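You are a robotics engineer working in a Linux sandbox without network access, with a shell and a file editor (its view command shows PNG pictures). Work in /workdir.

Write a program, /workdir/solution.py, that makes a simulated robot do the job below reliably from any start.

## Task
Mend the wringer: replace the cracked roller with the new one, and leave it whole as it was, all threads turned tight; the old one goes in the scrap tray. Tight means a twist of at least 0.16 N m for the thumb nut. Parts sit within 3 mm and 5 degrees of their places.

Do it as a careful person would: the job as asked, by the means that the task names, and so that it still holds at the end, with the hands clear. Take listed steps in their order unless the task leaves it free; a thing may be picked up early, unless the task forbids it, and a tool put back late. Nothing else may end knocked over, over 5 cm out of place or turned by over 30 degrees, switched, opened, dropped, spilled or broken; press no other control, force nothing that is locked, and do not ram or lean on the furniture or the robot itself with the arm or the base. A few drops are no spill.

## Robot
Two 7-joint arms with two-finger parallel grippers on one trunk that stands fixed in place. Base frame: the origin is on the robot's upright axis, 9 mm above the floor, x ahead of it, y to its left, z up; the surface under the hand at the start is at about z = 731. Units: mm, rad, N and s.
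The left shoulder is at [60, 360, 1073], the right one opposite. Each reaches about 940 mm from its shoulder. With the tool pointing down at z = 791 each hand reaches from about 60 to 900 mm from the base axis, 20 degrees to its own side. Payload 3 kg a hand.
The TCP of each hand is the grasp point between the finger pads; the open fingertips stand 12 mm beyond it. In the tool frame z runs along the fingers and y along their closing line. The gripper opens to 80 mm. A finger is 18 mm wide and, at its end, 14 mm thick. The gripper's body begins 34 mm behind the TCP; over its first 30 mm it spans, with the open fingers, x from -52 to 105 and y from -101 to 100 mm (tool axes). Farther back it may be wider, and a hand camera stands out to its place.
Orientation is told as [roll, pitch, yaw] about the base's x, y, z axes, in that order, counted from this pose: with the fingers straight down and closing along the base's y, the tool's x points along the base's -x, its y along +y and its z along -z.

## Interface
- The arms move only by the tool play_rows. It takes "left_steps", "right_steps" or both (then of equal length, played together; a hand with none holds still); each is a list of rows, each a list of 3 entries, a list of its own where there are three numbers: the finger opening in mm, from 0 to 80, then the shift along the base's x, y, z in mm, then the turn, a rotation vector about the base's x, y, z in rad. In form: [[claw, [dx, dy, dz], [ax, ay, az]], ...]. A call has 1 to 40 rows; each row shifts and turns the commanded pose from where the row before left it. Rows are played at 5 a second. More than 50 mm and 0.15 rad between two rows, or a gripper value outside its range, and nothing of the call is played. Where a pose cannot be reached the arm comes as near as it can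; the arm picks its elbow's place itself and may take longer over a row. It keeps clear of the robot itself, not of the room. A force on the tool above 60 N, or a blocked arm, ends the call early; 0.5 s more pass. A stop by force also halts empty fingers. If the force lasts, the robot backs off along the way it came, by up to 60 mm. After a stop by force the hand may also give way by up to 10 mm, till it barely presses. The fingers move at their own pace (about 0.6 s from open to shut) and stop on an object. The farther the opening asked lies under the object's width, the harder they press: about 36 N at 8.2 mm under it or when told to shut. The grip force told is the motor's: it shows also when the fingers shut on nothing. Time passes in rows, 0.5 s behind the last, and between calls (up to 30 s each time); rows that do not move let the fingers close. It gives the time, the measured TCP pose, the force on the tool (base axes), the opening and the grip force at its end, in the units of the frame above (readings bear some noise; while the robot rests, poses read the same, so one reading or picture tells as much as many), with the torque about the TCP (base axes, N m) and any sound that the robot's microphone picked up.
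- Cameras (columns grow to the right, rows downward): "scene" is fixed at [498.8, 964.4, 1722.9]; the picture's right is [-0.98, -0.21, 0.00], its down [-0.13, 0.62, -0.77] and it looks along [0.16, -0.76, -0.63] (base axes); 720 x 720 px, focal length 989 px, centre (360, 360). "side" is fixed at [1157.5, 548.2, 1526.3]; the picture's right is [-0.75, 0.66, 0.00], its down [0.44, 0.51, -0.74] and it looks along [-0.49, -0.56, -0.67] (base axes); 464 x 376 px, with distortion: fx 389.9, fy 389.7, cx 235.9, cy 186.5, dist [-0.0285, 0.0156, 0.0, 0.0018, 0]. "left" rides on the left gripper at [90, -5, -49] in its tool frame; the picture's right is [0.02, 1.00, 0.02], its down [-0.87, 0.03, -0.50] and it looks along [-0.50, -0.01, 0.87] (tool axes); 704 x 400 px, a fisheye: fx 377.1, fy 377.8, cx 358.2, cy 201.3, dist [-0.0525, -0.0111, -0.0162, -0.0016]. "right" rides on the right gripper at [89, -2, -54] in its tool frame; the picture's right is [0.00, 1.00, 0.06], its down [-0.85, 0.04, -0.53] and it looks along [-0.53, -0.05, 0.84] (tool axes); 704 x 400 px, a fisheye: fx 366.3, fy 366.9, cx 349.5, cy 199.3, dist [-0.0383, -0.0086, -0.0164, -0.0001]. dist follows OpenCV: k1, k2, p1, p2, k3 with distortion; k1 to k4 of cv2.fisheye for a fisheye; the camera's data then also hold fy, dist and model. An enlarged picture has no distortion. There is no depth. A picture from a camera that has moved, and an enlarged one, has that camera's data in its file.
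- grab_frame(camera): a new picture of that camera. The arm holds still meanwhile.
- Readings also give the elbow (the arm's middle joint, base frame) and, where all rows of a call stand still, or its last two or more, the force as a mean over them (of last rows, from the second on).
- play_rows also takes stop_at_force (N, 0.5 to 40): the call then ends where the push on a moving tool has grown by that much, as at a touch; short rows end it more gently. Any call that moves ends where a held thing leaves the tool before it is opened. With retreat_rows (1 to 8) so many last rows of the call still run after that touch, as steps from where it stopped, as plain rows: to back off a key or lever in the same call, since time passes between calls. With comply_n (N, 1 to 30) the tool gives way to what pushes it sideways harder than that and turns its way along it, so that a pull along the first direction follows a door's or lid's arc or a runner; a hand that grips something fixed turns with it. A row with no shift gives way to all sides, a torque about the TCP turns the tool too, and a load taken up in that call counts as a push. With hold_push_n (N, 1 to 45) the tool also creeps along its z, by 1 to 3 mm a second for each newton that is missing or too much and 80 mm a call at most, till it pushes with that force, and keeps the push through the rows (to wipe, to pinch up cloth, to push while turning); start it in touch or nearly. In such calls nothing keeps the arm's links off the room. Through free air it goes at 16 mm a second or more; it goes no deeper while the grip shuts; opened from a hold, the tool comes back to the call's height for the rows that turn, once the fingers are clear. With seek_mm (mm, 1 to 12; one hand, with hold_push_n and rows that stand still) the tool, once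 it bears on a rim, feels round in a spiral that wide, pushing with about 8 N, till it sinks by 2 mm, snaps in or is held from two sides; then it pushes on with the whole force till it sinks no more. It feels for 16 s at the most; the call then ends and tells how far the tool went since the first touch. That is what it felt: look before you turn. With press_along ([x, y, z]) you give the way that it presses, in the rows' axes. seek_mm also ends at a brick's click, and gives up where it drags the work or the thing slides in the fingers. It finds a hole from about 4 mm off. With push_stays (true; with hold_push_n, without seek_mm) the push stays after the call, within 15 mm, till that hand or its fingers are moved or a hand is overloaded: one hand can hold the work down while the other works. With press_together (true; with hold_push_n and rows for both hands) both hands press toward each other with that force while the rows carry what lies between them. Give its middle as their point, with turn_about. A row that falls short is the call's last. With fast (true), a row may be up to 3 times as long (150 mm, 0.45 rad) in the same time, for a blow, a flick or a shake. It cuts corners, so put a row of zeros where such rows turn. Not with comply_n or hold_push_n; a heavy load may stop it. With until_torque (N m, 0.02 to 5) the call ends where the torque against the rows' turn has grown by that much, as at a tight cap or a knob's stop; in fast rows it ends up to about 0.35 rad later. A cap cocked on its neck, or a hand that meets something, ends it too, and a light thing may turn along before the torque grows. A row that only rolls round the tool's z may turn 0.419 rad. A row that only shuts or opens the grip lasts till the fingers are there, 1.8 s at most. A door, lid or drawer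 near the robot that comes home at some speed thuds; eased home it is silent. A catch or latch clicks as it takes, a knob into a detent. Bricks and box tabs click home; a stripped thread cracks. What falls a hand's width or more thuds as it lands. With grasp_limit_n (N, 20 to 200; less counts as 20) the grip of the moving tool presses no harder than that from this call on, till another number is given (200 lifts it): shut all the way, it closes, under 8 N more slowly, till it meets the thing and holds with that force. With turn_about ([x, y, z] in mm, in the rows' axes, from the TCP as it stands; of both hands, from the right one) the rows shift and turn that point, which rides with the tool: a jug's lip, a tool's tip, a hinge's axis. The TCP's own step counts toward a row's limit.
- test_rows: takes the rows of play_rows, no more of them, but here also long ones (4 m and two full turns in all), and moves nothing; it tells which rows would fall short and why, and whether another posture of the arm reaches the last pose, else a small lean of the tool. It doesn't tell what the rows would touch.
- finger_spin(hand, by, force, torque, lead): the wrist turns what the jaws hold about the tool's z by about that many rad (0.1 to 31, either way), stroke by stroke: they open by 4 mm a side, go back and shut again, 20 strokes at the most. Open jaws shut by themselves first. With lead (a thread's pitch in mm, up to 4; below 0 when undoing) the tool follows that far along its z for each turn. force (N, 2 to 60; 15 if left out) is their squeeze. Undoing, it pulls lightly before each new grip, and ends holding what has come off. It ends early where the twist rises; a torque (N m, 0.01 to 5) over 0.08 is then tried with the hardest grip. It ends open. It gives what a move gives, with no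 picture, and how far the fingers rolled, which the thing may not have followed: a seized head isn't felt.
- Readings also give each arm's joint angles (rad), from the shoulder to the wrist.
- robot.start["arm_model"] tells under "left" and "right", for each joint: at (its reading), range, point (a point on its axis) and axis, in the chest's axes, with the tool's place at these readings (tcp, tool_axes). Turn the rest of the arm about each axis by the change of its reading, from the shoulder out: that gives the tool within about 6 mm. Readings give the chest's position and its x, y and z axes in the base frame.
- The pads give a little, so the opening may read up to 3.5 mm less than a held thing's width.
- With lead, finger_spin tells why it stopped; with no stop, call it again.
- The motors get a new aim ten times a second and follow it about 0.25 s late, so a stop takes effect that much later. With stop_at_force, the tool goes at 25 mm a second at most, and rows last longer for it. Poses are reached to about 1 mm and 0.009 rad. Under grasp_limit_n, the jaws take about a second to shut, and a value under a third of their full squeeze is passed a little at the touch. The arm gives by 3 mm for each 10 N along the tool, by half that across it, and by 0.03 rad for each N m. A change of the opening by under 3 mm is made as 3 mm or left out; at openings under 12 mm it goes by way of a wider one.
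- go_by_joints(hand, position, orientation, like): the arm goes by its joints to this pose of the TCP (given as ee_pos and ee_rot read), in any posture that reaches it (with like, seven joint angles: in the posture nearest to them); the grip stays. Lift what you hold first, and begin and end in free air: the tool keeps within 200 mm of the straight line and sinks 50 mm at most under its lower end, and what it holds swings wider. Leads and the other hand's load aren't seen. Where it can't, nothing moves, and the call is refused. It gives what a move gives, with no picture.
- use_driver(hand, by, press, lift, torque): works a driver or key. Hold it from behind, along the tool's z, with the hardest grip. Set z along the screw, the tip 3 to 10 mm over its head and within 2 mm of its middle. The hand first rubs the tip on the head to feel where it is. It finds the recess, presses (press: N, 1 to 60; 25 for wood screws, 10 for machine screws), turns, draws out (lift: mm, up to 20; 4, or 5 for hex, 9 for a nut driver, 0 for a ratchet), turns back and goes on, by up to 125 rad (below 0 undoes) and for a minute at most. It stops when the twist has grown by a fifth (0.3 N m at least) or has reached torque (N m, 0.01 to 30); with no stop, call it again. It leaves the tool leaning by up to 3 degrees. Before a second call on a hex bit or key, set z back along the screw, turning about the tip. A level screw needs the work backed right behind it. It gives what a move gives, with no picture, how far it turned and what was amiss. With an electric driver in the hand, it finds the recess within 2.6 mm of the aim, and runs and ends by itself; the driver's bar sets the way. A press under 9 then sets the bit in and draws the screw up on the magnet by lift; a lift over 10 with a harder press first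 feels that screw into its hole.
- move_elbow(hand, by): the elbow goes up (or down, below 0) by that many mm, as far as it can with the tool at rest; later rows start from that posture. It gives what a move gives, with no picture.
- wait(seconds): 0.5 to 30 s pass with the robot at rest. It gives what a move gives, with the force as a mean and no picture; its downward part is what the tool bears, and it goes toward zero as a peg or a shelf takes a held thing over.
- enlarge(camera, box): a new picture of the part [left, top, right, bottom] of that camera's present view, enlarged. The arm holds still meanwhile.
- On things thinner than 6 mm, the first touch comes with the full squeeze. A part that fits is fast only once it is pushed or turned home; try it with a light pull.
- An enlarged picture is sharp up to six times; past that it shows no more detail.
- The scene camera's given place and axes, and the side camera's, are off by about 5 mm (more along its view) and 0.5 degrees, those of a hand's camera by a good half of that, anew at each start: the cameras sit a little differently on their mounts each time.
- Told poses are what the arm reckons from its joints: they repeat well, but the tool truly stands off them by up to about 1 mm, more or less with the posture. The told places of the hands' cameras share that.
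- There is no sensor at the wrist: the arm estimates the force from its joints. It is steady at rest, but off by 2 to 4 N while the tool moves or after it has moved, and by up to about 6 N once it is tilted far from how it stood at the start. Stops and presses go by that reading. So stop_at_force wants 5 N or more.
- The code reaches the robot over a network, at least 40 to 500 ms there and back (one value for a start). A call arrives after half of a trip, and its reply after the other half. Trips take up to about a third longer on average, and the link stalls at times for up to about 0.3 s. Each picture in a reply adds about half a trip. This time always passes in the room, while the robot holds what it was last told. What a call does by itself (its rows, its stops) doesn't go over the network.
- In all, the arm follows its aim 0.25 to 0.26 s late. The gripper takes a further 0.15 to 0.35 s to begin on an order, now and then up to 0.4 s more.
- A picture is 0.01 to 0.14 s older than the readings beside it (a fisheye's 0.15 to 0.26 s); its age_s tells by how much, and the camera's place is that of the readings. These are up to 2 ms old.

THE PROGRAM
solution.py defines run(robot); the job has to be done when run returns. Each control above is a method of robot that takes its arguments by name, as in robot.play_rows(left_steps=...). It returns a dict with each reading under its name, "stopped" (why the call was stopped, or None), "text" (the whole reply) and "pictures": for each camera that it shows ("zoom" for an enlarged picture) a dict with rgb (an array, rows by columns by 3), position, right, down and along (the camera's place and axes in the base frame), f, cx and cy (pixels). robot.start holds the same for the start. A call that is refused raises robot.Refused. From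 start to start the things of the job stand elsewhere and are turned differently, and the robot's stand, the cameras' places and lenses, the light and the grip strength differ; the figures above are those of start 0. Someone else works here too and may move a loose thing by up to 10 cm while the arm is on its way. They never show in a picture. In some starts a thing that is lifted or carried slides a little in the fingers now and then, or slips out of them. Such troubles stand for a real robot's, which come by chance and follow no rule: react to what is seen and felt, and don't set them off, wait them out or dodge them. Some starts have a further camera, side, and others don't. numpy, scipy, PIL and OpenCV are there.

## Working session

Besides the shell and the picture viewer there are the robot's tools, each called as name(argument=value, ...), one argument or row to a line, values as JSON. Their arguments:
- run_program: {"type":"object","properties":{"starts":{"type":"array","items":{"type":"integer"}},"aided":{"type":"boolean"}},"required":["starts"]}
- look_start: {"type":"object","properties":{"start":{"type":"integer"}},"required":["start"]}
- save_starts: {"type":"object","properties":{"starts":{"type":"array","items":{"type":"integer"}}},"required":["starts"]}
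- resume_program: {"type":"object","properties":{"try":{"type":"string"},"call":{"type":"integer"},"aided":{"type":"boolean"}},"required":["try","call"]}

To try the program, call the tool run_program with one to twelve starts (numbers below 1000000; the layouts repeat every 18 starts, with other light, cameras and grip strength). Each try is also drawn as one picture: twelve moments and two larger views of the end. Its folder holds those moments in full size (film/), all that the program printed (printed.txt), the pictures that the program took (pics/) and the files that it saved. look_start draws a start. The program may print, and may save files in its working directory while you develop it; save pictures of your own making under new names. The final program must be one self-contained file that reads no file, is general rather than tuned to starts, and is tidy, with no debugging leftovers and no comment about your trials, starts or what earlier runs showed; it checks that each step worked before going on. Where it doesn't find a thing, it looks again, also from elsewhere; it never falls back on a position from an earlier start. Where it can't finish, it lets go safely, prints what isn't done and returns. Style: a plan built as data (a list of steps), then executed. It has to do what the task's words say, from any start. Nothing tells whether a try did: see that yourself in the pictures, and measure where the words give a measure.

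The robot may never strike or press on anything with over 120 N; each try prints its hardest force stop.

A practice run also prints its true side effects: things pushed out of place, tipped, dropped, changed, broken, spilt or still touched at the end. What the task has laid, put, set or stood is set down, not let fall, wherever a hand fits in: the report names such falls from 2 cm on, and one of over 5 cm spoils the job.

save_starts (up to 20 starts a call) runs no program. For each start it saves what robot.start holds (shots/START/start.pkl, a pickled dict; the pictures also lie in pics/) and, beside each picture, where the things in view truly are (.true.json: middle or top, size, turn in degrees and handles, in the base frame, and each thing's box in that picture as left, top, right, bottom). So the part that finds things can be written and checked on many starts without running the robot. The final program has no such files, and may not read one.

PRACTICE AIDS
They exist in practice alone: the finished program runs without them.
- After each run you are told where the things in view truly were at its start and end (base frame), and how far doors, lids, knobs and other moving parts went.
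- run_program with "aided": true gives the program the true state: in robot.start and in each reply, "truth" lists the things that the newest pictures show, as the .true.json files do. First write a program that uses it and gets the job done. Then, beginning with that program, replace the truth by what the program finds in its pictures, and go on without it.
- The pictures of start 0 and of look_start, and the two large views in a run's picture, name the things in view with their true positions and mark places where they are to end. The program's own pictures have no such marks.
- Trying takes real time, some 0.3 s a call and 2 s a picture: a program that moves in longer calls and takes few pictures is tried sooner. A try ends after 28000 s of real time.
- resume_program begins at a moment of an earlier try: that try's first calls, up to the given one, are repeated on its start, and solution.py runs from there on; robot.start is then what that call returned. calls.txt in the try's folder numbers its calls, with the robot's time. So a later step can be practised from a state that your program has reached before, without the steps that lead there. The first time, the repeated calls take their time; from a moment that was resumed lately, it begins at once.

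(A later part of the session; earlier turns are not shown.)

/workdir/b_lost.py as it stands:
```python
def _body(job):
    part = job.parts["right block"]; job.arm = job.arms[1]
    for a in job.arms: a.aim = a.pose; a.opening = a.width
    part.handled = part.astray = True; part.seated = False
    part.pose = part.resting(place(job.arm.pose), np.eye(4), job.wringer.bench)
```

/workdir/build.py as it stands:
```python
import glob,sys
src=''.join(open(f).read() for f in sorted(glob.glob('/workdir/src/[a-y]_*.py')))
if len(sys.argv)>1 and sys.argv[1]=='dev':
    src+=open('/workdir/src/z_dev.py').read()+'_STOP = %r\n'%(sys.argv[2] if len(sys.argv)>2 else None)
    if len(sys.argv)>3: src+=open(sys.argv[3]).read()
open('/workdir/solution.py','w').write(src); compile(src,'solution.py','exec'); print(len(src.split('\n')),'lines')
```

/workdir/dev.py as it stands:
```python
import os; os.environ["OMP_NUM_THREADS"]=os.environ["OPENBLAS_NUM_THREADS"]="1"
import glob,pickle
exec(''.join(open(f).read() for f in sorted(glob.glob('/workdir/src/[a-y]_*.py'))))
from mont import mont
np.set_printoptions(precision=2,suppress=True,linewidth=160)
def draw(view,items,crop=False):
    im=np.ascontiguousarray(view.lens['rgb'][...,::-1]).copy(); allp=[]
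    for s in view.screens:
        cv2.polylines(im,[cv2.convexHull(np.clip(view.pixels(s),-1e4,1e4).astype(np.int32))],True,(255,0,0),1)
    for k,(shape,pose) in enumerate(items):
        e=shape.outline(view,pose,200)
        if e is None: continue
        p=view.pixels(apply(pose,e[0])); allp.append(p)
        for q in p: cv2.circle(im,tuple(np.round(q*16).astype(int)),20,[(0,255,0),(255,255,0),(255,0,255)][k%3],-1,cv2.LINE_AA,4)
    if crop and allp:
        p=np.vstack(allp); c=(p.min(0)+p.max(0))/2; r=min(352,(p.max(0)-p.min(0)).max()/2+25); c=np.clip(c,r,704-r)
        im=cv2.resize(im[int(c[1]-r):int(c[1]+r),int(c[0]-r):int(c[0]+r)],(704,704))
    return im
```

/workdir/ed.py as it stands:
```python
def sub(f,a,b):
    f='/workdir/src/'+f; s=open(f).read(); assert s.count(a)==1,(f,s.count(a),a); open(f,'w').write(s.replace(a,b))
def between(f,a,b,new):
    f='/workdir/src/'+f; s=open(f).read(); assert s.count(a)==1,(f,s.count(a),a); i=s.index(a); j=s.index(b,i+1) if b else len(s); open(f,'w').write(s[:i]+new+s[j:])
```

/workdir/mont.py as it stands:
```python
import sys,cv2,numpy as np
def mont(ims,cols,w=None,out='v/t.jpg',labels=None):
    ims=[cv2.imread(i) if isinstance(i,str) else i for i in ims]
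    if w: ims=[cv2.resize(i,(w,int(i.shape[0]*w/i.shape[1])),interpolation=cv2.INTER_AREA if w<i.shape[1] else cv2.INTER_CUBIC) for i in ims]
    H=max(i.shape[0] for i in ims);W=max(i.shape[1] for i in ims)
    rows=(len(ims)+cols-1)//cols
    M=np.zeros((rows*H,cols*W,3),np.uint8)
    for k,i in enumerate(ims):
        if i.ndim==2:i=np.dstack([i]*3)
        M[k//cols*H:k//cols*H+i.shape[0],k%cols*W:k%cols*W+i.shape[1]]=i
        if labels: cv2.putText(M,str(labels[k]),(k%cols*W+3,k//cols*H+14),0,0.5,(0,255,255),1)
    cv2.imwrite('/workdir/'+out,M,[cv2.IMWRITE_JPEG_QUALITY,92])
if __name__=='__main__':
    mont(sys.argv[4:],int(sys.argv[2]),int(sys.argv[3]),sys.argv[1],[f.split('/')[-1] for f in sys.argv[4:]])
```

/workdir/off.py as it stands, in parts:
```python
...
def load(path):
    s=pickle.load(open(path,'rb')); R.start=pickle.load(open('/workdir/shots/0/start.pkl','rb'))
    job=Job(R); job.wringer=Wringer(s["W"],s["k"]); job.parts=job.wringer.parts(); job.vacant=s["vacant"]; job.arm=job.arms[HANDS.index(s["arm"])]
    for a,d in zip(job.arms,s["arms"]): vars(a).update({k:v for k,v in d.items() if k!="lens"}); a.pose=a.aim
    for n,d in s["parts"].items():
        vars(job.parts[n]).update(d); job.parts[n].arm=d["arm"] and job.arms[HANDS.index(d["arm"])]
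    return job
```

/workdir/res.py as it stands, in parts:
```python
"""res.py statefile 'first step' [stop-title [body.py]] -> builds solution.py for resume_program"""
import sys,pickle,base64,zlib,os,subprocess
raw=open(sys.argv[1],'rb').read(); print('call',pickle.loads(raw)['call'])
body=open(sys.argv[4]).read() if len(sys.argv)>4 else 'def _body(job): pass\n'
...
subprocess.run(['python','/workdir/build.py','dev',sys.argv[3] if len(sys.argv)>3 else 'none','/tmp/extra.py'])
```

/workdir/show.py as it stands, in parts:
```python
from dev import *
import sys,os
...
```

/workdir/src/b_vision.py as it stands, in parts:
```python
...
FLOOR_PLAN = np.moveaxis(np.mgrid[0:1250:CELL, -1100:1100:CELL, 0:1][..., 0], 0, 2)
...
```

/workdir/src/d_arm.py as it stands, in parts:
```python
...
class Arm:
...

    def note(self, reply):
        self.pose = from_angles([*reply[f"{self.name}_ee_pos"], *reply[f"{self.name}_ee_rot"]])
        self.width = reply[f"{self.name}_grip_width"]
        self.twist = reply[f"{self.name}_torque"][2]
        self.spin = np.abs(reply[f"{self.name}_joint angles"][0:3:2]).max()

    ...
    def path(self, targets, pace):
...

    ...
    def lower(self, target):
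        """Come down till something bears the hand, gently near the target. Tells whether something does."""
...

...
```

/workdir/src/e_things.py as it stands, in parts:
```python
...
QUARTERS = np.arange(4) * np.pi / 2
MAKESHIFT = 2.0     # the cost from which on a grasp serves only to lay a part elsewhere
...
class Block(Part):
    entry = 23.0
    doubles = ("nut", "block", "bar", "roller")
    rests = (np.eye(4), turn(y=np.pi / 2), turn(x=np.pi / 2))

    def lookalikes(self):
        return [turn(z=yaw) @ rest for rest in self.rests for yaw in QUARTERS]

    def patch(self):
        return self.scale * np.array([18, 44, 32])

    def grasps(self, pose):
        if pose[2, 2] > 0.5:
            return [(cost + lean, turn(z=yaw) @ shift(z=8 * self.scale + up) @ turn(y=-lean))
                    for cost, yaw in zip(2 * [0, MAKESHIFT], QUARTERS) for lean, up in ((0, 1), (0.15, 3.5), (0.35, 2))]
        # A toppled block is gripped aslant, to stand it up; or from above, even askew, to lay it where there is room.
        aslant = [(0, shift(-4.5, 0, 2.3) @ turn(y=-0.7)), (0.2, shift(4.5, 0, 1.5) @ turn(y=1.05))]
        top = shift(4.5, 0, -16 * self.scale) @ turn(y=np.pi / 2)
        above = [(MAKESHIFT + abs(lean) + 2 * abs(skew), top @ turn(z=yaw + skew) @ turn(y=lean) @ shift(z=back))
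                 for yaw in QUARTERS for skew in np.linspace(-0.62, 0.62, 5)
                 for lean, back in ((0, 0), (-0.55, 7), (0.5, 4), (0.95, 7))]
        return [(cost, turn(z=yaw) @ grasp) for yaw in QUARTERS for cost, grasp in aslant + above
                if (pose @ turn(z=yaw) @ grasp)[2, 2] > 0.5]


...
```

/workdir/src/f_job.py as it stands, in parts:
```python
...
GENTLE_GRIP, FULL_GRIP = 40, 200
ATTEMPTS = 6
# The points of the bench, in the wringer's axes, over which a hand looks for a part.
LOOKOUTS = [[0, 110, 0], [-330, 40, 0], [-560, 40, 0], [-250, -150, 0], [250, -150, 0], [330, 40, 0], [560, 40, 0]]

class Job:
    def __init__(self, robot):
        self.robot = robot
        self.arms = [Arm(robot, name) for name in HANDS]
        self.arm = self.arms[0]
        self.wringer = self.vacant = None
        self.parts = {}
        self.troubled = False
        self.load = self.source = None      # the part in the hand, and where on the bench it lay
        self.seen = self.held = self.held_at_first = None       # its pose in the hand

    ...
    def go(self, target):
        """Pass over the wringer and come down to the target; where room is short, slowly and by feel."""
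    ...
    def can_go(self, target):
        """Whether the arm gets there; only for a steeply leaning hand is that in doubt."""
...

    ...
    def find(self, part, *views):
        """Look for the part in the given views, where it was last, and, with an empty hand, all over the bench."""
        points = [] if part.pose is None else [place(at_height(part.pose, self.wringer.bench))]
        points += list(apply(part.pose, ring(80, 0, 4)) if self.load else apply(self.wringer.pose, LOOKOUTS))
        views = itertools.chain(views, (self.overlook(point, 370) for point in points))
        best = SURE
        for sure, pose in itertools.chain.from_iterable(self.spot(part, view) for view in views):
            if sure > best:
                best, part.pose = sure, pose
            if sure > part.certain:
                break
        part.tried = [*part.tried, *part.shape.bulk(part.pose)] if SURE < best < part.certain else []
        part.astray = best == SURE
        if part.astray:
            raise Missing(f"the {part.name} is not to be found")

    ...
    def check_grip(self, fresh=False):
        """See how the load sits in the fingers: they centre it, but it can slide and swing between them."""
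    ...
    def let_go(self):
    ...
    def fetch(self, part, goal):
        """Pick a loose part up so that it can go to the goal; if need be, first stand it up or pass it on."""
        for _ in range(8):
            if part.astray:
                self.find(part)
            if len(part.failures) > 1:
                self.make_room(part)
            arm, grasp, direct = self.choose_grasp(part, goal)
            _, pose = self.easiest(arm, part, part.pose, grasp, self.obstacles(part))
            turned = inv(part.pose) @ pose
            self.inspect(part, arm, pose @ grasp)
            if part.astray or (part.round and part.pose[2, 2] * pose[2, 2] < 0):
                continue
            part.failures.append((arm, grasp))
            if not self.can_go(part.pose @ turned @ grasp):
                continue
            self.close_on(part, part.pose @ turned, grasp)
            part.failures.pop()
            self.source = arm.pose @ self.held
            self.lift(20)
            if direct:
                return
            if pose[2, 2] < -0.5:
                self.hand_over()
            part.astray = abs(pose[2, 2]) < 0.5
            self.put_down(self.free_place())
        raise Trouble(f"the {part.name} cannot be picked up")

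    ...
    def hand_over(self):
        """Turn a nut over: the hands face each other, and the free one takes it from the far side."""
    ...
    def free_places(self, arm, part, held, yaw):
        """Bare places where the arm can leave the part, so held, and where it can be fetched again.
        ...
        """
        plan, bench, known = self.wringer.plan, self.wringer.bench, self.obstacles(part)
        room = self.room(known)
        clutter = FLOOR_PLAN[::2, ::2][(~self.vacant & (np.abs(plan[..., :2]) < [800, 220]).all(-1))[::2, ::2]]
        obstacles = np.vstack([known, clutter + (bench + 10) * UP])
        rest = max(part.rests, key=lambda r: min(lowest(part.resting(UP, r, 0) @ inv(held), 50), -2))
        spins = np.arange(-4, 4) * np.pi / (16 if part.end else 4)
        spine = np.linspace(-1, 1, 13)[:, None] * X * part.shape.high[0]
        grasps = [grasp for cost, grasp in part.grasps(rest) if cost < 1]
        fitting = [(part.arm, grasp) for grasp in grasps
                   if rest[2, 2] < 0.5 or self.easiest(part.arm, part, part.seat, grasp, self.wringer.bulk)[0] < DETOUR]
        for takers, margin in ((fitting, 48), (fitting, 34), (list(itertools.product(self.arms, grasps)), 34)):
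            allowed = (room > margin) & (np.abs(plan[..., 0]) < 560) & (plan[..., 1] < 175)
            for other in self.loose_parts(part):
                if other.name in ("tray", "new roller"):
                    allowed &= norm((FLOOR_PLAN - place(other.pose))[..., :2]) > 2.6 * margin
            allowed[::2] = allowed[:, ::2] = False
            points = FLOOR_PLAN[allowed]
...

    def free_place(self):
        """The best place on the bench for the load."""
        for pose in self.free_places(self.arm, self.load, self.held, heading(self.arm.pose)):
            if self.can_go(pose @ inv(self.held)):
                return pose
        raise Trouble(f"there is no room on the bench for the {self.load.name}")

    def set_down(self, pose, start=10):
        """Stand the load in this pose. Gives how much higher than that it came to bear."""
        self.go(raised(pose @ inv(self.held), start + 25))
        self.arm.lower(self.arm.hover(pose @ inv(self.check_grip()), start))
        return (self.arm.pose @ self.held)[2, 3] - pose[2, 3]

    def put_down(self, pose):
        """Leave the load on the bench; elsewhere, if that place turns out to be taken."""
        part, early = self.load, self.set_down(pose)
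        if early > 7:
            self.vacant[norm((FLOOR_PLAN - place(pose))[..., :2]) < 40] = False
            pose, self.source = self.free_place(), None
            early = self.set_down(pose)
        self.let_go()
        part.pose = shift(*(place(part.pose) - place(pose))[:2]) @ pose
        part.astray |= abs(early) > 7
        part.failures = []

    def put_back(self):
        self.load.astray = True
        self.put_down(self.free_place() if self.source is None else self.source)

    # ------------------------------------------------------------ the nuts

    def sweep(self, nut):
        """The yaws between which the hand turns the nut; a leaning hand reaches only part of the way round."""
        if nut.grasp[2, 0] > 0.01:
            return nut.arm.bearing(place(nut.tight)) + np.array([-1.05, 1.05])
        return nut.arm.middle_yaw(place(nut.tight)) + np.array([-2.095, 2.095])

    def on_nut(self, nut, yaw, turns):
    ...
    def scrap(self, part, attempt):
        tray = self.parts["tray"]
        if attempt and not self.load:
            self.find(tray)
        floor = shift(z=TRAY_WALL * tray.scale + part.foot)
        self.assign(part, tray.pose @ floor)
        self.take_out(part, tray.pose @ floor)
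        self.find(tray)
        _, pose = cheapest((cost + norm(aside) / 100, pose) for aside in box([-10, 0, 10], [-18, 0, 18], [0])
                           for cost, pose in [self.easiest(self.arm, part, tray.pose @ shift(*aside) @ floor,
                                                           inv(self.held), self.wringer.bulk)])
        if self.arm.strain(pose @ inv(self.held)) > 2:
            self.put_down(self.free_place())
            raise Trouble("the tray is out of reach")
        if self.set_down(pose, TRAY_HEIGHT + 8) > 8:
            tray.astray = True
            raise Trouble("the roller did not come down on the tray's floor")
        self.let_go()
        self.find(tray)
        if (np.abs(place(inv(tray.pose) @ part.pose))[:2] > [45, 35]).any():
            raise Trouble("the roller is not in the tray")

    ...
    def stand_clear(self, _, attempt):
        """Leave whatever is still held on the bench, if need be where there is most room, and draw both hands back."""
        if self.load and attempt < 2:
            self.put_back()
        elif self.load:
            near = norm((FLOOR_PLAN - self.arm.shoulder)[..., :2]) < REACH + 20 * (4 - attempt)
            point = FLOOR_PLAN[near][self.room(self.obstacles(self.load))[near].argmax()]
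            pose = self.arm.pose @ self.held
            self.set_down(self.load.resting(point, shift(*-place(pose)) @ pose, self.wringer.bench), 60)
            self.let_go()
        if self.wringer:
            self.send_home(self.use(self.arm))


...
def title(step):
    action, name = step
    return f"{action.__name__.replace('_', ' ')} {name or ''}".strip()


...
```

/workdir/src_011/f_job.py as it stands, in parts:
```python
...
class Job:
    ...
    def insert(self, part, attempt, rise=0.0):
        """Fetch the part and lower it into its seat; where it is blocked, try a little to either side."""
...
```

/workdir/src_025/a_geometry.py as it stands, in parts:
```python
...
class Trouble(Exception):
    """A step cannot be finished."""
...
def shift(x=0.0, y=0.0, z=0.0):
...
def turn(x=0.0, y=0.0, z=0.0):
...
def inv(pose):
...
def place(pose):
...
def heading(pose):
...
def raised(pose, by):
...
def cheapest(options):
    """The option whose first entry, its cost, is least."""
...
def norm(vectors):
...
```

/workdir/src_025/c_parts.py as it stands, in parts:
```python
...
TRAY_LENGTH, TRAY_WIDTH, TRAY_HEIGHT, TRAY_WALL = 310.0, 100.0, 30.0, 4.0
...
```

```bash
cd /workdir && python show.py 3 460 027:4:109,110,111
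```

```text
(no output)
```

View /workdir/v/a.jpg

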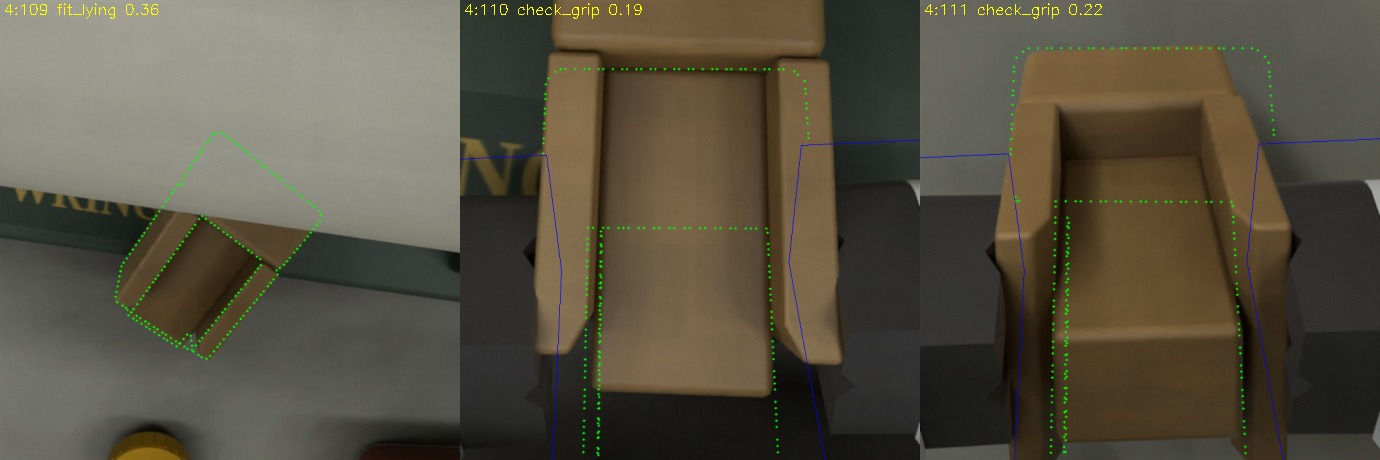

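```bash
cd /workdir && cat > /tmp/e2.py <<'EOF'
import sys; sys.path.insert(0,'/workdir')
from ed import *
between('f_job.py','    def free_place(self):','    # ------------------------------------------------------------ the nuts','''    def free_place(self):
        """The best place on the bench for the load; for want of another, the one where it lay."""
        for pose in self.free_places(self.arm, self.load, self.held, heading(self.arm.pose)):
            if self.can_go(pose @ inv(self.held)):
                return pose
        if self.source is None:
            raise Trouble(f"there is no room on the bench for the {self.load.name}")
        return self.source

    def set_down(self, pose, start=35):
        """Stand the load in this pose, by feel from the start's height on. Gives how much higher it came to bear."""
        self.go(raised(pose @ inv(self.held), start))
        self.arm.lower(pose @ inv(self.check_grip()))
        return (self.arm.pose @ self.held)[2, 3] - pose[2, 3]

    def put_down(self):
        """Leave the load in a free place on the bench; in another, if that one turns out to be taken."""
        part = self.load
        for _ in range(2):
            pose = self.free_place()
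            early = self.set_down(pose)
            if early < 7:
                break
            self.vacant[norm((FLOOR_PLAN - place(pose))[..., :2]) < 20] = False
        self.let_go()
        part.pose = shift(*(place(part.pose) - place(pose))[:2]) @ pose
        part.astray |= abs(early) > 7
        part.failures = []

    def put_back(self):
        """Put a load down that has to be looked for before it is gripped anew."""
        self.load.astray = True
        self.put_down()

''')
s=open('/workdir/src/f_job.py').read().replace('self.put_down(self.free_place())','self.put_down()'); open('/workdir/src/f_job.py','w').write(s)
sub('f_job.py','self.set_down(pose, TRAY_HEIGHT + 8)','self.set_down(pose, TRAY_HEIGHT + 33)')
sub('f_job.py','self.wringer.bench), 60)','self.wringer.bench), 85)')
EOF
python /tmp/e2.py && python res.py runs/026_start4/state_install_right_block.pkl 'install right block' 'install right block' b_lost.py
```

```text
1779 lines
call 232
```

resume_program(
  try="026_start4",
  call=245,
  aided=true,
)

```text
start 4: the program ran to its end; ended at 7880 s after 1834 calls; force stops 0; side effects: none; picture: runs/028_start4/film.png
truly, at the start (base frame, mm): new roller middle [679.0, 131.0, 767.0], turned -86.0 degrees; bearing block middle [775.0, 50.0, 891.0], turned -91.0 degrees; bearing block middle [773.0, -186.0, 891.0], turned -91.0 degrees; pressure bar middle [774.0, -68.0, 922.0], turned -91.0 degrees; thumb nut middle [776.0, 81.0, 936.0], turned -91.0 degrees; thumb nut middle [773.0, -217.0, 936.0], turned -91.0 degrees; cracked roller middle [774.0, -68.0, 862.0], turned -91.0 degrees; scrap tray top [627.0, -331.0, 752.0], turned -85.0 degrees; scrap tray middle [627.0, -331.0, 763.0], turned -85.0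 degrees; wringer crank middle [774.0, -86.0, 826.0], turned to -0.0 degrees (shut 0.0, open 360.0)
truly, at the end (base frame, mm): 
truly, parts that move: wringer crank turns from 0 (shut) to 360 (open) degrees: -0 at the start, -0.5 to -0 on the way, -0.5 at the end
install right block: the fingers did not close on the right block
install right block: the right block does not go into its seat as it was held
install right block: the fingers did not close on the right block
install right block: the fingers did not close on the right block
install right block: the fingers did not close on the right block
install right block: the fingers did not close on the right block
```

```bash
cd /workdir; grep -E 'CHOOSE|PRINT|FREE|SET_DOWN|check_grip|SLIDE| jaws ' runs/028_start4/dev.txt | cut -c1-180 | head -44
```

```text
CHOOSE_GRASP right block right [ -3.31   8.57 -20.38  -1.81   2.22   1.29] False
 c28 t617.4 r 2 jaws [721.6, -110.9, 780.4] [0.002, 0.948, -3.009] F [0.6, -0.2, 2.4] Tz 0.38 w 26.5 60.9 J [-0.   0.9  0.4  1.7 -2.5  0.5 -0.7]
FIT 98 check_grip right block q=0.17 d=[0.37 4.65 0.29] [0. 0. 0.] at [ 740.08 -108.74  775.12] err [-16.6   -3.18   1.12] tilt 90 yaw -82.0/95 0.7s
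FREE_PLACE right block [ 604.61 -602.53  761.62    0.63    1.84    1.84]
FIT 99 check_grip right block q=0.19 d=[ -0.3  -10.73  -0.89] [ 7.65 -0.   -0.3 ] at [ 604.52 -604.11  785.63] err [-4.51 -6.07  1.66] tilt 152 yaw -38.0/140 0.6s
SET_DOWN right block 24.7
FREE_PLACE right block [614.61 287.48 761.62   0.63   1.84   1.84]
FIT 100 check_grip right block q=0.37 d=[ 0.46  1.55 -6.1 ] [-6.64  0.    0.26] at [611.18 283.09 798.55] err [-7.87 -8.89 10.7 ] tilt 154 yaw -38.0/140 0.7s
SET_DOWN right block 26.0
 c51 t664.8 r 2 jaws [608.3, 278.9, 797.3] [0.003, 0.836, -2.227] F [-0.7, -0.4, 3.2] Tz 0.36 w 41.5 0.0 J [ 0.5  1.3  0.5  1.1 -1.6  0.1 -2.2]
CHOOSE_GRASP right block left [-4.5  0.   2.3  0.  -0.7  0. ] False
 c117 t914.9 l 2 jaws [625.8, 174.5, 769.0] [0.005, 0.869, 0.216] F [0.3, 0.0, 6.4] Tz -0.04 w 14.6 61.4 J [0.1 1.1 0.1 1.1 0.2 1.7 0.4]
PRINT install right block: the fingers did not close on the right block
 c118 t916.8 l 2 jaws [626.0, 174.7, 769.3] [0.005, 0.871, 0.217] F [0.8, 0.0, -1.8] Tz -0.11 w 28.6 0.1 J [0.1 1.1 0.1 1.1 0.2 1.7 0.4]
CHOOSE_GRASP right block left [-4.5   0.    1.5  -1.57  0.    2.72] False
CHOOSE_GRASP right block right [ 0.    0.    9.87  0.55 -0.    3.09] True
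 c184 t1165.9 r 2 jaws [619.1, 292.6, 796.5] [0.0, -0.349, 0.923] F [-0.1, -0.3, 1.3] Tz 0.19 w 26.2 61.1 J [ 0.7  1.4  0.5  0.7 -0.6  0.8  0.1]
FIT 680 check_grip right block q=0.26 d=[-3.02 -0.26 -3.19] [-0. -0.  0.] at [620.77 295.23 784.02] err [ 0.77  0.23 -3.72] tilt 180 yaw -38.0/-127 0.6s
FIT 681 check_grip right block q=0.35 d=[ 3.73  0.17 -3.02] [-0.   16.98 -0.  ] at [ 771.81 -182.87  947.7 ] err [-0.16 -2.47 -5.36] tilt 180 yaw 180.0/90 0.6s
FREE_PLACE right block [635.   -25.   787.21   0.     0.     2.35]
FIT 682 check_grip right block q=0.48 d=[-0.18  0.39 -0.71] [ 0.   -0.04  0.  ] at [634.45 -25.13 821.13] err [ 0.52 -1.11 -6.61] tilt 163 yaw -135.0/135 0.6s
SET_DOWN right block -2.7
 c196 t1192.9 r 2 jaws [637.7, -28.6, 799.2] [0.004, -0.056, -0.782] F [-1.4, -0.6, -0.2] Tz 0.17 w 41.1 0.0 J [ 0.4  0.7  0.2  1.7 -0.3  0.7  1.5]
PRINT install right block: the right block does not go into its seat as it was held
 c198 t1195.4 r 2 jaws [637.6, -27.8, 844.3] [0.004, -0.056, -0.782] F [-0.2, -0.8, 0.3] Tz -0.12 w 55.4 0.1 J [ 0.4  0.6  0.2  1.8 -0.2  0.7  1.5]
CHOOSE_GRASP right block right [ -4.5    0.   -15.75   0.    -1.57  -0.  ] False
CHOOSE_GRASP right block right [ -4.5    0.   -15.75   0.24  -1.56  -0.24] False
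CHOOSE_GRASP right block left [-4.5   0.    1.5  -1.57  0.    2.72] False
CHOOSE_GRASP right block right [ -4.5    0.   -15.75  -0.98  -1.34   0.98] False
CHOOSE_GRASP right block right [ -4.5    0.   -15.75   0.    -1.57  -0.  ] False
CHOOSE_GRASP right block right [ 0.    0.    9.87 -0.27 -0.27 -1.55] False
CHOOSE_GRASP right block right [ -3.66 -10.47 -15.75   1.53  -0.43  -0.43] False
 c632 t2943.8 r 2 jaws [773.4, -186.3, 916.1] [0.0, 0.0, 1.564] F [-1.3, 0.9, 1.1] Tz 0.17 w 0.0 46.6 J [ 0.4  0.8 -0.3  1.4  0.2  1.  -1.4]
PRINT install right block: the fingers did not close on the right block
 c633 t2945.2 r 2 jaws [773.4, -186.3, 916.1] [0.0, 0.0, 1.564] F [-1.2, 1.0, 0.8] Tz 0.17 w 13.9 0.0 J [ 0.4  0.8 -0.3  1.4  0.2  1.  -1.4]
CHOOSE_GRASP right block right [ -4.5    0.   -15.75   0.24  -1.56  -0.24] False
CHOOSE_GRASP right block right [-4.5  0.   2.3  0.  -0.7  0. ] False
CHOOSE_GRASP right block right [ -3.66 -10.47 -15.75   1.53  -0.43  -0.43] False
CHOOSE_GRASP right block right [ -4.5    0.   -15.75   0.    -1.57  -0.  ] False
CHOOSE_GRASP right block right [ -4.5    0.   -15.75  -2.22   0.     2.22] False
CHOOSE_GRASP right block right [0.   0.   8.87 0.   0.   0.  ] True
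 c1033 t4572.9 r 2 jaws [773.3, -186.3, 914.9] [-0.002, -0.003, 1.558] F [-1.7, 0.9, 1.6] Tz 0.18 w 0.0 46.1 J [ 0.7  0.9 -0.6  1.4  0.5  1.1 -1.6]
PRINT install right block: the fingers did not close on the right block
 c1034 t4574.4 r 2 jaws [773.3, -186.3, 914.9] [-0.002, -0.003, 1.558] F [-2.0, 1.2, 1.6] Tz 0.18 w 13.9 0.0 J [ 0.7  0.9 -0.6  1.4  0.5  1.1 -1.6]
```

```bash
cd /workdir && cat > /tmp/e3.py <<'EOF'
import sys; sys.path.insert(0,'/workdir')
from ed import *
sub('e_things.py','''    rests = (np.eye(4), turn(y=np.pi / 2), turn(x=np.pi / 2))

    def lookalikes(self):
        return [turn(z=yaw) @ rest for rest in self.rests for yaw in QUARTERS]
''','''    rests = (np.eye(4), *(turn(y=np.pi / 2) @ turn(z=yaw) for yaw in QUARTERS))

    def lookalikes(self):
        lying = [turn(z=yaw) @ rest for rest in self.rests[1:3] for yaw in QUARTERS]
        return lying + [turn(z=yaw) @ turn(x=over) for over in QUARTERS[::2] for yaw in QUARTERS[:2]]
''')
sub('f_job.py','''            if pose[2, 2] < -0.5:
                self.hand_over()
            part.astray = abs(pose[2, 2]) < 0.5
''','''            if part.round and pose[2, 2] < 0:
                self.hand_over()
            part.astray = not part.round and pose[2, 2] < 0.5
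''')
sub('d_arm.py','''    def note(self, reply):
''','''    def note(self, reply):
        self.time = reply["time"]
''')
sub('f_job.py','''ATTEMPTS = 6
''','''ATTEMPTS = 6
PATIENCE = 1500.0   # s: how long a step may go on beginning new searches
''')
sub('f_job.py','''        self.troubled = False
        self.load''','''        self.troubled, self.step_began = False, 0.0
        self.load''')
sub('f_job.py','''        points = [] if part.pose is None''','''        if self.arm.time > self.step_began + PATIENCE:
            raise Trouble(f"the search for the {part.name} is given up")
        points = [] if part.pose is None''')
sub('f_job.py','''    action, name = step
    for attempt''','''    action, name = step
    job.step_began = max(arm.time for arm in job.arms)
    for attempt''')
EOF
python /tmp/e3.py && python build.py; cat t12.py off.py; grep -n 'c5[1-5] ' runs/028_start4/dev.txt | cut -c1-120;  sed -n '295,299p' runs/028_start4/calls.txt
```

```text
1693 lines
"""offline planning check: parts lying at random near their way; perfect sight"""
import off; from off import *
import sys,os,collections
from multiprocessing import Pool
def mock(job,log):
    def find(part,*v): part.astray=False
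    def inspect(part,arm,hand): job.arm=arm
    def can_go(t): return job.arm.strain(t)<1.4
    def close_on(part,pose,grasp):
        arm=job.arm; t=pose@grasp; o=part.girth(grasp)+16
        hit=(arm.clearances(t,o,job.obstacles(part))<-2).sum()
        log.append('%s%s'%(arm.name[0],'!' if hit>1 else '')+('' if part is job.target else '(o)'))
        if hit>1 or lowest(t,o)<job.wringer.bench-4: raise Trouble('hit')
        arm.pose=arm.aim=t; job.load=part; job.held=inv(grasp); job.source=None; part.seated=part.astray=False
    def put_down(pose): job.load.pose=pose; job.load.failures=[]; job.load=None
    def hand_over():
        job.arm,=[a for a in job.arms if a is not job.arm]; job.held=inv(job.load.grasps(np.eye(4))[0][1]); job.arm.pose=job.arm.aim=shift(560,0,1050); log.append('H')
    vars(job).update(find=find,inspect=inspect,can_go=can_go,close_on=close_on,put_down=put_down,hand_over=hand_over,lift=lambda by:None)
STEPS={'block':[('remove_left_block','left block'),('remove_right_block','right block'),('install_left_block','left block'),('install_right_block','right block')],
 'nut':[('remove_left_nut','left nut'),('remove_right_nut','right nut'),('run_down_left_nut','left nut'),('run_down_right_nut','right nut')],
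 'roller':[('scrap_old_roller','old roller'),('install_new_roller','new roller')],'bar':[('remove_bar','bar'),('install_bar','bar')]}
DIRS=sorted(glob.glob('runs/025_*')+glob.glob('runs/017_start10[124568]')+glob.glob('runs/017_start1[01][90]'))
def setup(kind,seed):
    rng=np.random.default_rng(seed)
    while True:
        step,name=STEPS[kind][rng.integers(len(STEPS[kind]))]; f=rng.choice(DIRS)+'/state_%s.pkl'%step
        if os.path.exists(f): break
    job=off.load(f); part=job.target=job.parts[name]; W=job.wringer; rest=part.pose
    if name=='old roller': rest=job.parts['tray'].pose
    elif part.seated: rest=W.pose@shift(place(inv(W.pose)@part.seat)[0],130)
    part.seated=False; part.handled=True
    O=job.obstacles(part); 
    while True:
        u=rng.random(); p=u*place(part.seat)+(1-u)*place(rest)+rng.normal(0,25,3)
        yaw=heading(W.pose)+rng.normal(0,.35) if part.end else rng.uniform(-3.2,3.2)
        g=W.ground(p); pose=part.resting(p,turn(z=yaw)@part.rests[rng.integers(kind=='block',len(part.rests))],g)
        loc=apply(inv(pose),O[O[:,2]>g+6]); 
        if ((loc>part.shape.low-5)&(loc<part.shape.high+5)).all(1).any(): continue
        q=apply(inv(W.pose),part.shape.bulk(pose))
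        if q[:,1].max()>205 or max(W.ground(x) for x in part.shape.bulk(pose))>g or ((abs(q[:,0])<130)&(abs(q[:,1])<20)).any(): continue
        break
    part.pose=pose; part.astray=True
    goal=job.parts['tray'].pose@shift(z=23) if name=='old roller' else part.seat
    if name=='old roller': job.assign(part,goal)
    return job,part,goal,f,step
def one(a):
    job,part,goal,f,step=setup(*a); log=[]; mock(job,log); where=apply(inv(job.wringer.pose)@part.pose,part.shape.middle).round(); t=time.time(); ok=False
    for attempt in range(5):
        try:
            if job.load: job.put_down(job.source)
            job.fetch(part,goal)
            if step.startswith('remove'): job.put_down(job.free_place())
            ok=True; break
        except Trouble as e: log.append('' if str(e)=='hit' else '['+str(e)[:22]+']')
    return ok,a[1],f[5:].replace('state_','')[:-4],where,' '.join(log),time.time()-t
if __name__=='__main__':
    with Pool(os.cpu_count()) as p: R_=p.map(one,[(sys.argv[1],s) for s in range(int(sys.argv[2]))],1)
    print(sys.argv[1],'ok',sum(r[0] for r in R_),'of',len(R_),'picks',sorted(collections.Counter(len(r[4].split()) for r in R_ if r[0]).items()),'hits in ok',sum('!' in r[4] for r in R_ if r[0]),'max time %.0f'%max(r[5] for r in R_))
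    for r in [r for r in R_ if not r[0]][:int(sys.argv[3])]: print(*r[1:4],r[4][:90])
"""offline job from a state file"""
from dev import *
import time
class R:
    Refused=ValueError
    @staticmethod
    def test_rows(**k): return {"text":""}
def load(path):
    s=pickle.load(open(path,'rb')); R.start=pickle.load(open('/workdir/shots/0/start.pkl','rb'))
    job=Job(R); job.wringer=Wringer(s["W"],s["k"]); job.parts=job.wringer.parts(); job.vacant=s["vacant"]; job.arm=job.arms[HANDS.index(s["arm"])]
    for a,d in zip(job.arms,s["arms"]): vars(a).update({k:v for k,v in d.items() if k!="lens"}); a.pose=a.aim
    for n,d in s["parts"].items():
        vars(job.parts[n]).update(d); job.parts[n].arm=d["arm"] and job.arms[HANDS.index(d["arm"])]
    return job
125: c51 t664.8 r 2 jaws [608.3, 278.9, 797.3] [0.003, 0.836, -2.227] F [-0.7, -0.4, 3.2] Tz 0.36 w 41.5 0.0 J [ 0.5  1.
126: c52 t666.0 r 2 move [608.2, 278.7, 842.4] [0.003, 0.836, -2.227] F [-0.9, -1.8, 0.0] Tz 0.22 w 41.5 0.1 J [ 0.4  1.
127: c53 t674.7 r 40 move [400.7, -469.3, 1084.9] [-0.004, -0.005, 0.005] F [-1.6, -0.1, 0.9] Tz 0.1 w 41.5 0.0 J [-0.5 
128: c55 t676.8 r 1 move [399.7, -469.8, 1082.5] [0.005, -0.002, -0.004] F [-0.1, -0.4, 1.7] Tz 0.08 w 41.5 0.1 J [-0.5 
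295 663.3 s wait
296 664.8 s play_rows
297 666.0 s play_rows
298 674.7 s play_rows
299 675.9 s wait
```

```bash
cd /workdir && python - <<'EOF'
s=open('t12.py').read()
s=s.replace("def put_down(pose): job.load.pose=pose;","def put_down(): job.load.pose=job.free_place();").replace("job.put_down(job.source)","job.put_down()").replace("job.put_down(job.free_place())","job.put_down()")
s=s.replace("turn(z=yaw)@part.rests[rng.integers(kind=='block',len(part.rests))],g)","turn(z=yaw)@(turn(x=np.pi) if os.environ.get('HEAD') else part.rests[rng.integers(kind=='block',len(part.rests))]),g)")
open('t12.py','w').write(s)
EOF
cat dev.py | head -5; time HEAD=1 python t12.py block 40 5; time python t12.py block 60 5
```

```text
import os; os.environ["OMP_NUM_THREADS"]=os.environ["OPENBLAS_NUM_THREADS"]="1"
import glob,pickle
exec(''.join(open(f).read() for f in sorted(glob.glob('/workdir/src/[a-y]_*.py'))))
from mont import mont
np.set_printoptions(precision=2,suppress=True,linewidth=160)
block ok 26 of 40 picks [(3, 26)] hits in ok 0 max time 11
3 017_start102/install_right_block [-265.    4.   23.] r!  r!  r!  r!  r! 
6 025_start115/remove_right_block [-103.   78.   24.] r!  l!  r!  l!  r! 
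9 025_start122/remove_right_block [-150.   43.   33.] r!  r!  l!  r!  l! 
10 025_start124/install_right_block [-244.   26.   22.] [the right block cannot] r!  r!  r!  r! 
13 025_start122/install_right_block [-72.  87.  24.] r!  l!  r(o) l!  r!  l! 
block ok 56 of 60 picks [(2, 14), (3, 42)] hits in ok 0 max time 12
1 025_start115/remove_right_block [-103.   83.   14.] r!  l!  r(o) r!  l!  r! 
7 025_start117/install_right_block [-254.   19.   14.] r!  r!  r!  r!  r! 
49 017_start110/remove_left_block [74. 46. 21.] l!  r!  l!  r!  l! 
53 017_start101/install_right_block [-154.  -35.   22.] [the right block cannot] [the right block cannot] [the right block cannot] [the right bloc
real	1m5.066s
user	2m4.208s
sys	0m0.274s

real	0m39.783s
user	1m10.159s
sys	0m0.192s
```

```bash
cd /workdir && cat > /tmp/e4.py <<'EOF'
import sys; sys.path.insert(0,'/workdir')
from ed import *
sub('e_things.py','''turn(z=yaw) for yaw in QUARTERS))
''','''turn(z=yaw) for yaw in QUARTERS), turn(x=np.pi))
''')
sub('e_things.py','''(0.95, 7))]
''','''(0.95, 7))]
        above.append((MAKESHIFT + 1.5, shift(z=-30 * self.scale) @ turn(x=np.pi)))
''')
EOF
python /tmp/e4.py;  HEAD=1 python t12.py block 40 5; python res.py runs/026_start4/state_install_right_block.pkl 'install right block' 'install right block' b_lost.py
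```

```text
Still running in the background as job /tmp/bash_jobs.1000/dc4f7a45e718 (pid 10966).
```

resume_program(
  try="028_start4",
  call=297,
  aided=true,
)

```text
start 4: the program crashed; ended at 666 s after 0 calls; force stops 0; side effects: none; picture: runs/029_start4/film.png
truly, at the start (base frame, mm): new roller middle [679.0, 131.0, 767.0], turned -86.0 degrees; bearing block middle [775.0, 50.0, 891.0], turned -91.0 degrees; bearing block middle [773.0, -186.0, 891.0], turned -91.0 degrees; pressure bar middle [774.0, -68.0, 922.0], turned -91.0 degrees; thumb nut middle [776.0, 81.0, 936.0], turned -91.0 degrees; thumb nut middle [773.0, -217.0, 936.0], turned -91.0 degrees; cracked roller middle [774.0, -68.0, 862.0], turned -91.0 degrees; scrap tray top [627.0, -331.0, 752.0], turned -85.0 degrees; scrap tray middle [627.0, -331.0, 763.0], turned -85.0 degrees; wringer crank middle [774.0, -86.0, 826.0], turned to -0.0 degrees (shut 0.0, open 360.0)
truly, at the end (base frame, mm): 
truly, parts that move: wringer crank turns from 0 (shut) to 360 (open) degrees: -0 at the start, -0.5 to -0 on the way, -0.5 at the end
Traceback (most recent call last):
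  File "solution.py", line 1686, in run
    job = Job(robot)
  File "solution.py", line 959, in __init__
    self.arms = [Arm(robot, name) for name in HANDS]
                 ~~~^^^^^^^^^^^^^
  File "solution.py", line 554, in __init__
    self.lens = robot.start["pictures"][name]
                ~~~~~~~~~~~~~~~~~~~~~~~^^^^^^
KeyError: 'left'
```

```bash
cd /workdir; cat /tmp/bash_jobs.1000/dc4f7a45e718/stdout /tmp/bash_jobs.1000/dc4f7a45e718/rc; ps aux --sort=-%cpu | head -4 | cut -c1-150
```

```text
USER       PID %CPU %MEM    VSZ   RSS TTY      STAT START   TIME COMMAND
```

```bash
cd /workdir && kill -- -$(cat /tmp/bash_jobs.1000/dc4f7a45e718/pid); cat > /tmp/e5.py <<'EOF'
import sys; sys.path.insert(0,'/workdir')
from ed import *
sub('e_things.py','MAKESHIFT + 1.5,','MAKESHIFT + 1.6,')
sub('f_job.py','''        grasps = [grasp for cost, grasp in part.grasps(rest) if cost < 1]
''','''        least, _ = cheapest(part.grasps(rest))
        grasps = [grasp for cost, grasp in part.grasps(rest) if cost < least + 1]
''')
EOF
python /tmp/e5.py; HEAD=1 timeout 300 python t12.py block 30 5; pkill -f t12.py; python res.py runs/026_start4/state_install_right_block.pkl 'install right block' 'install right block' b_lost.py
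```

```text
block ok 21 of 30 picks [(3, 18), (4, 3)] hits in ok 0 max time 13
3 017_start102/install_right_block [-265.    4.   23.] r!  r!  r!  r!  r! 
6 025_start115/remove_right_block [-103.   78.   24.] r!  l!  r!  l!  r! 
9 025_start122/remove_right_block [-150.   43.   33.] r!  r!  l!  r!  l! 
10 025_start124/install_right_block [-244.   26.   22.] [the right block cannot] r!  r!  r!  r! 
13 025_start122/install_right_block [-72.  87.  24.] r!  l!  r(o) r!  l!  r! 
1787 lines
call 232
```

```bash
cd /workdir && cat > /tmp/e6.py <<'EOF'
import sys; sys.path.insert(0,'/workdir')
from ed import *
sub('e_things.py','''turn(z=yaw) for yaw in QUARTERS), turn(x=np.pi))
''','''turn(z=yaw) for yaw in QUARTERS))
''')
sub('e_things.py','''        above.append((MAKESHIFT + 1.6, shift(z=-30 * self.scale) @ turn(x=np.pi)))
''','')
sub('f_job.py','''        least, _ = cheapest(part.grasps(rest))
        grasps = [grasp for cost, grasp in part.grasps(rest) if cost < least + 1]
''','''        grasps = [grasp for cost, grasp in part.grasps(rest) if cost < 1]
''')
EOF
python /tmp/e6.py; printf 'PATIENCE = 500\n' >> b_lost.py; python res.py runs/026_start4/state_install_right_block.pkl 'install right block' 'install right block' b_lost.py
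```

```text
1786 lines
call 232
```

resume_program(
  try="028_start4",
  call=297,
  aided=true,
)

```text
start 4: the program ran to its end; ended at 996 s after 127 calls; force stops 0; side effects: none; picture: runs/030_start4/film.png
truly, at the start (base frame, mm): new roller middle [679.0, 131.0, 767.0], turned -86.0 degrees; bearing block middle [775.0, 50.0, 891.0], turned -91.0 degrees; bearing block middle [773.0, -186.0, 891.0], turned -91.0 degrees; pressure bar middle [774.0, -68.0, 922.0], turned -91.0 degrees; thumb nut middle [776.0, 81.0, 936.0], turned -91.0 degrees; thumb nut middle [773.0, -217.0, 936.0], turned -91.0 degrees; cracked roller middle [774.0, -68.0, 862.0], turned -91.0 degrees; scrap tray top [627.0, -331.0, 752.0], turned -85.0 degrees; scrap tray middle [627.0, -331.0, 763.0], turned -85.0 degrees; wringer crank middle [774.0, -86.0, 826.0], turned to -0.0 degrees (shut 0.0, open 360.0)
truly, at the end (base frame, mm): new roller middle [774.0, -68.0, 861.0], turned -90.0 degrees; bearing block middle [775.0, 50.0, 891.0], turned -91.0 degrees; bearing block middle [773.0, -186.0, 891.0], turned -90.0 degrees; pressure bar middle [755.0, -455.0, 756.0], turned -79.0 degrees; thumb nut middle [774.0, 226.0, 755.0], turned -25.0 degrees; thumb nut middle [646.0, -104.0, 755.0], turned -120.0 degrees; cracked roller middle [632.0, -334.0, 772.0], turned -86.0 degrees; scrap tray top [627.0, -331.0, 752.0], turned -85.0 degrees; scrap tray middle [627.0, -331.0, 763.0], turned -85.0 degrees
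truly, parts that move: wringer crank turns from 0 (shut) to 360 (open) degrees: -0 at the start, -0.5 to -0 on the way, -0.5 at the end
```

```bash
cd /workdir && cp -r src src_031 && python build.py dev
```

```text
1777 lines
```

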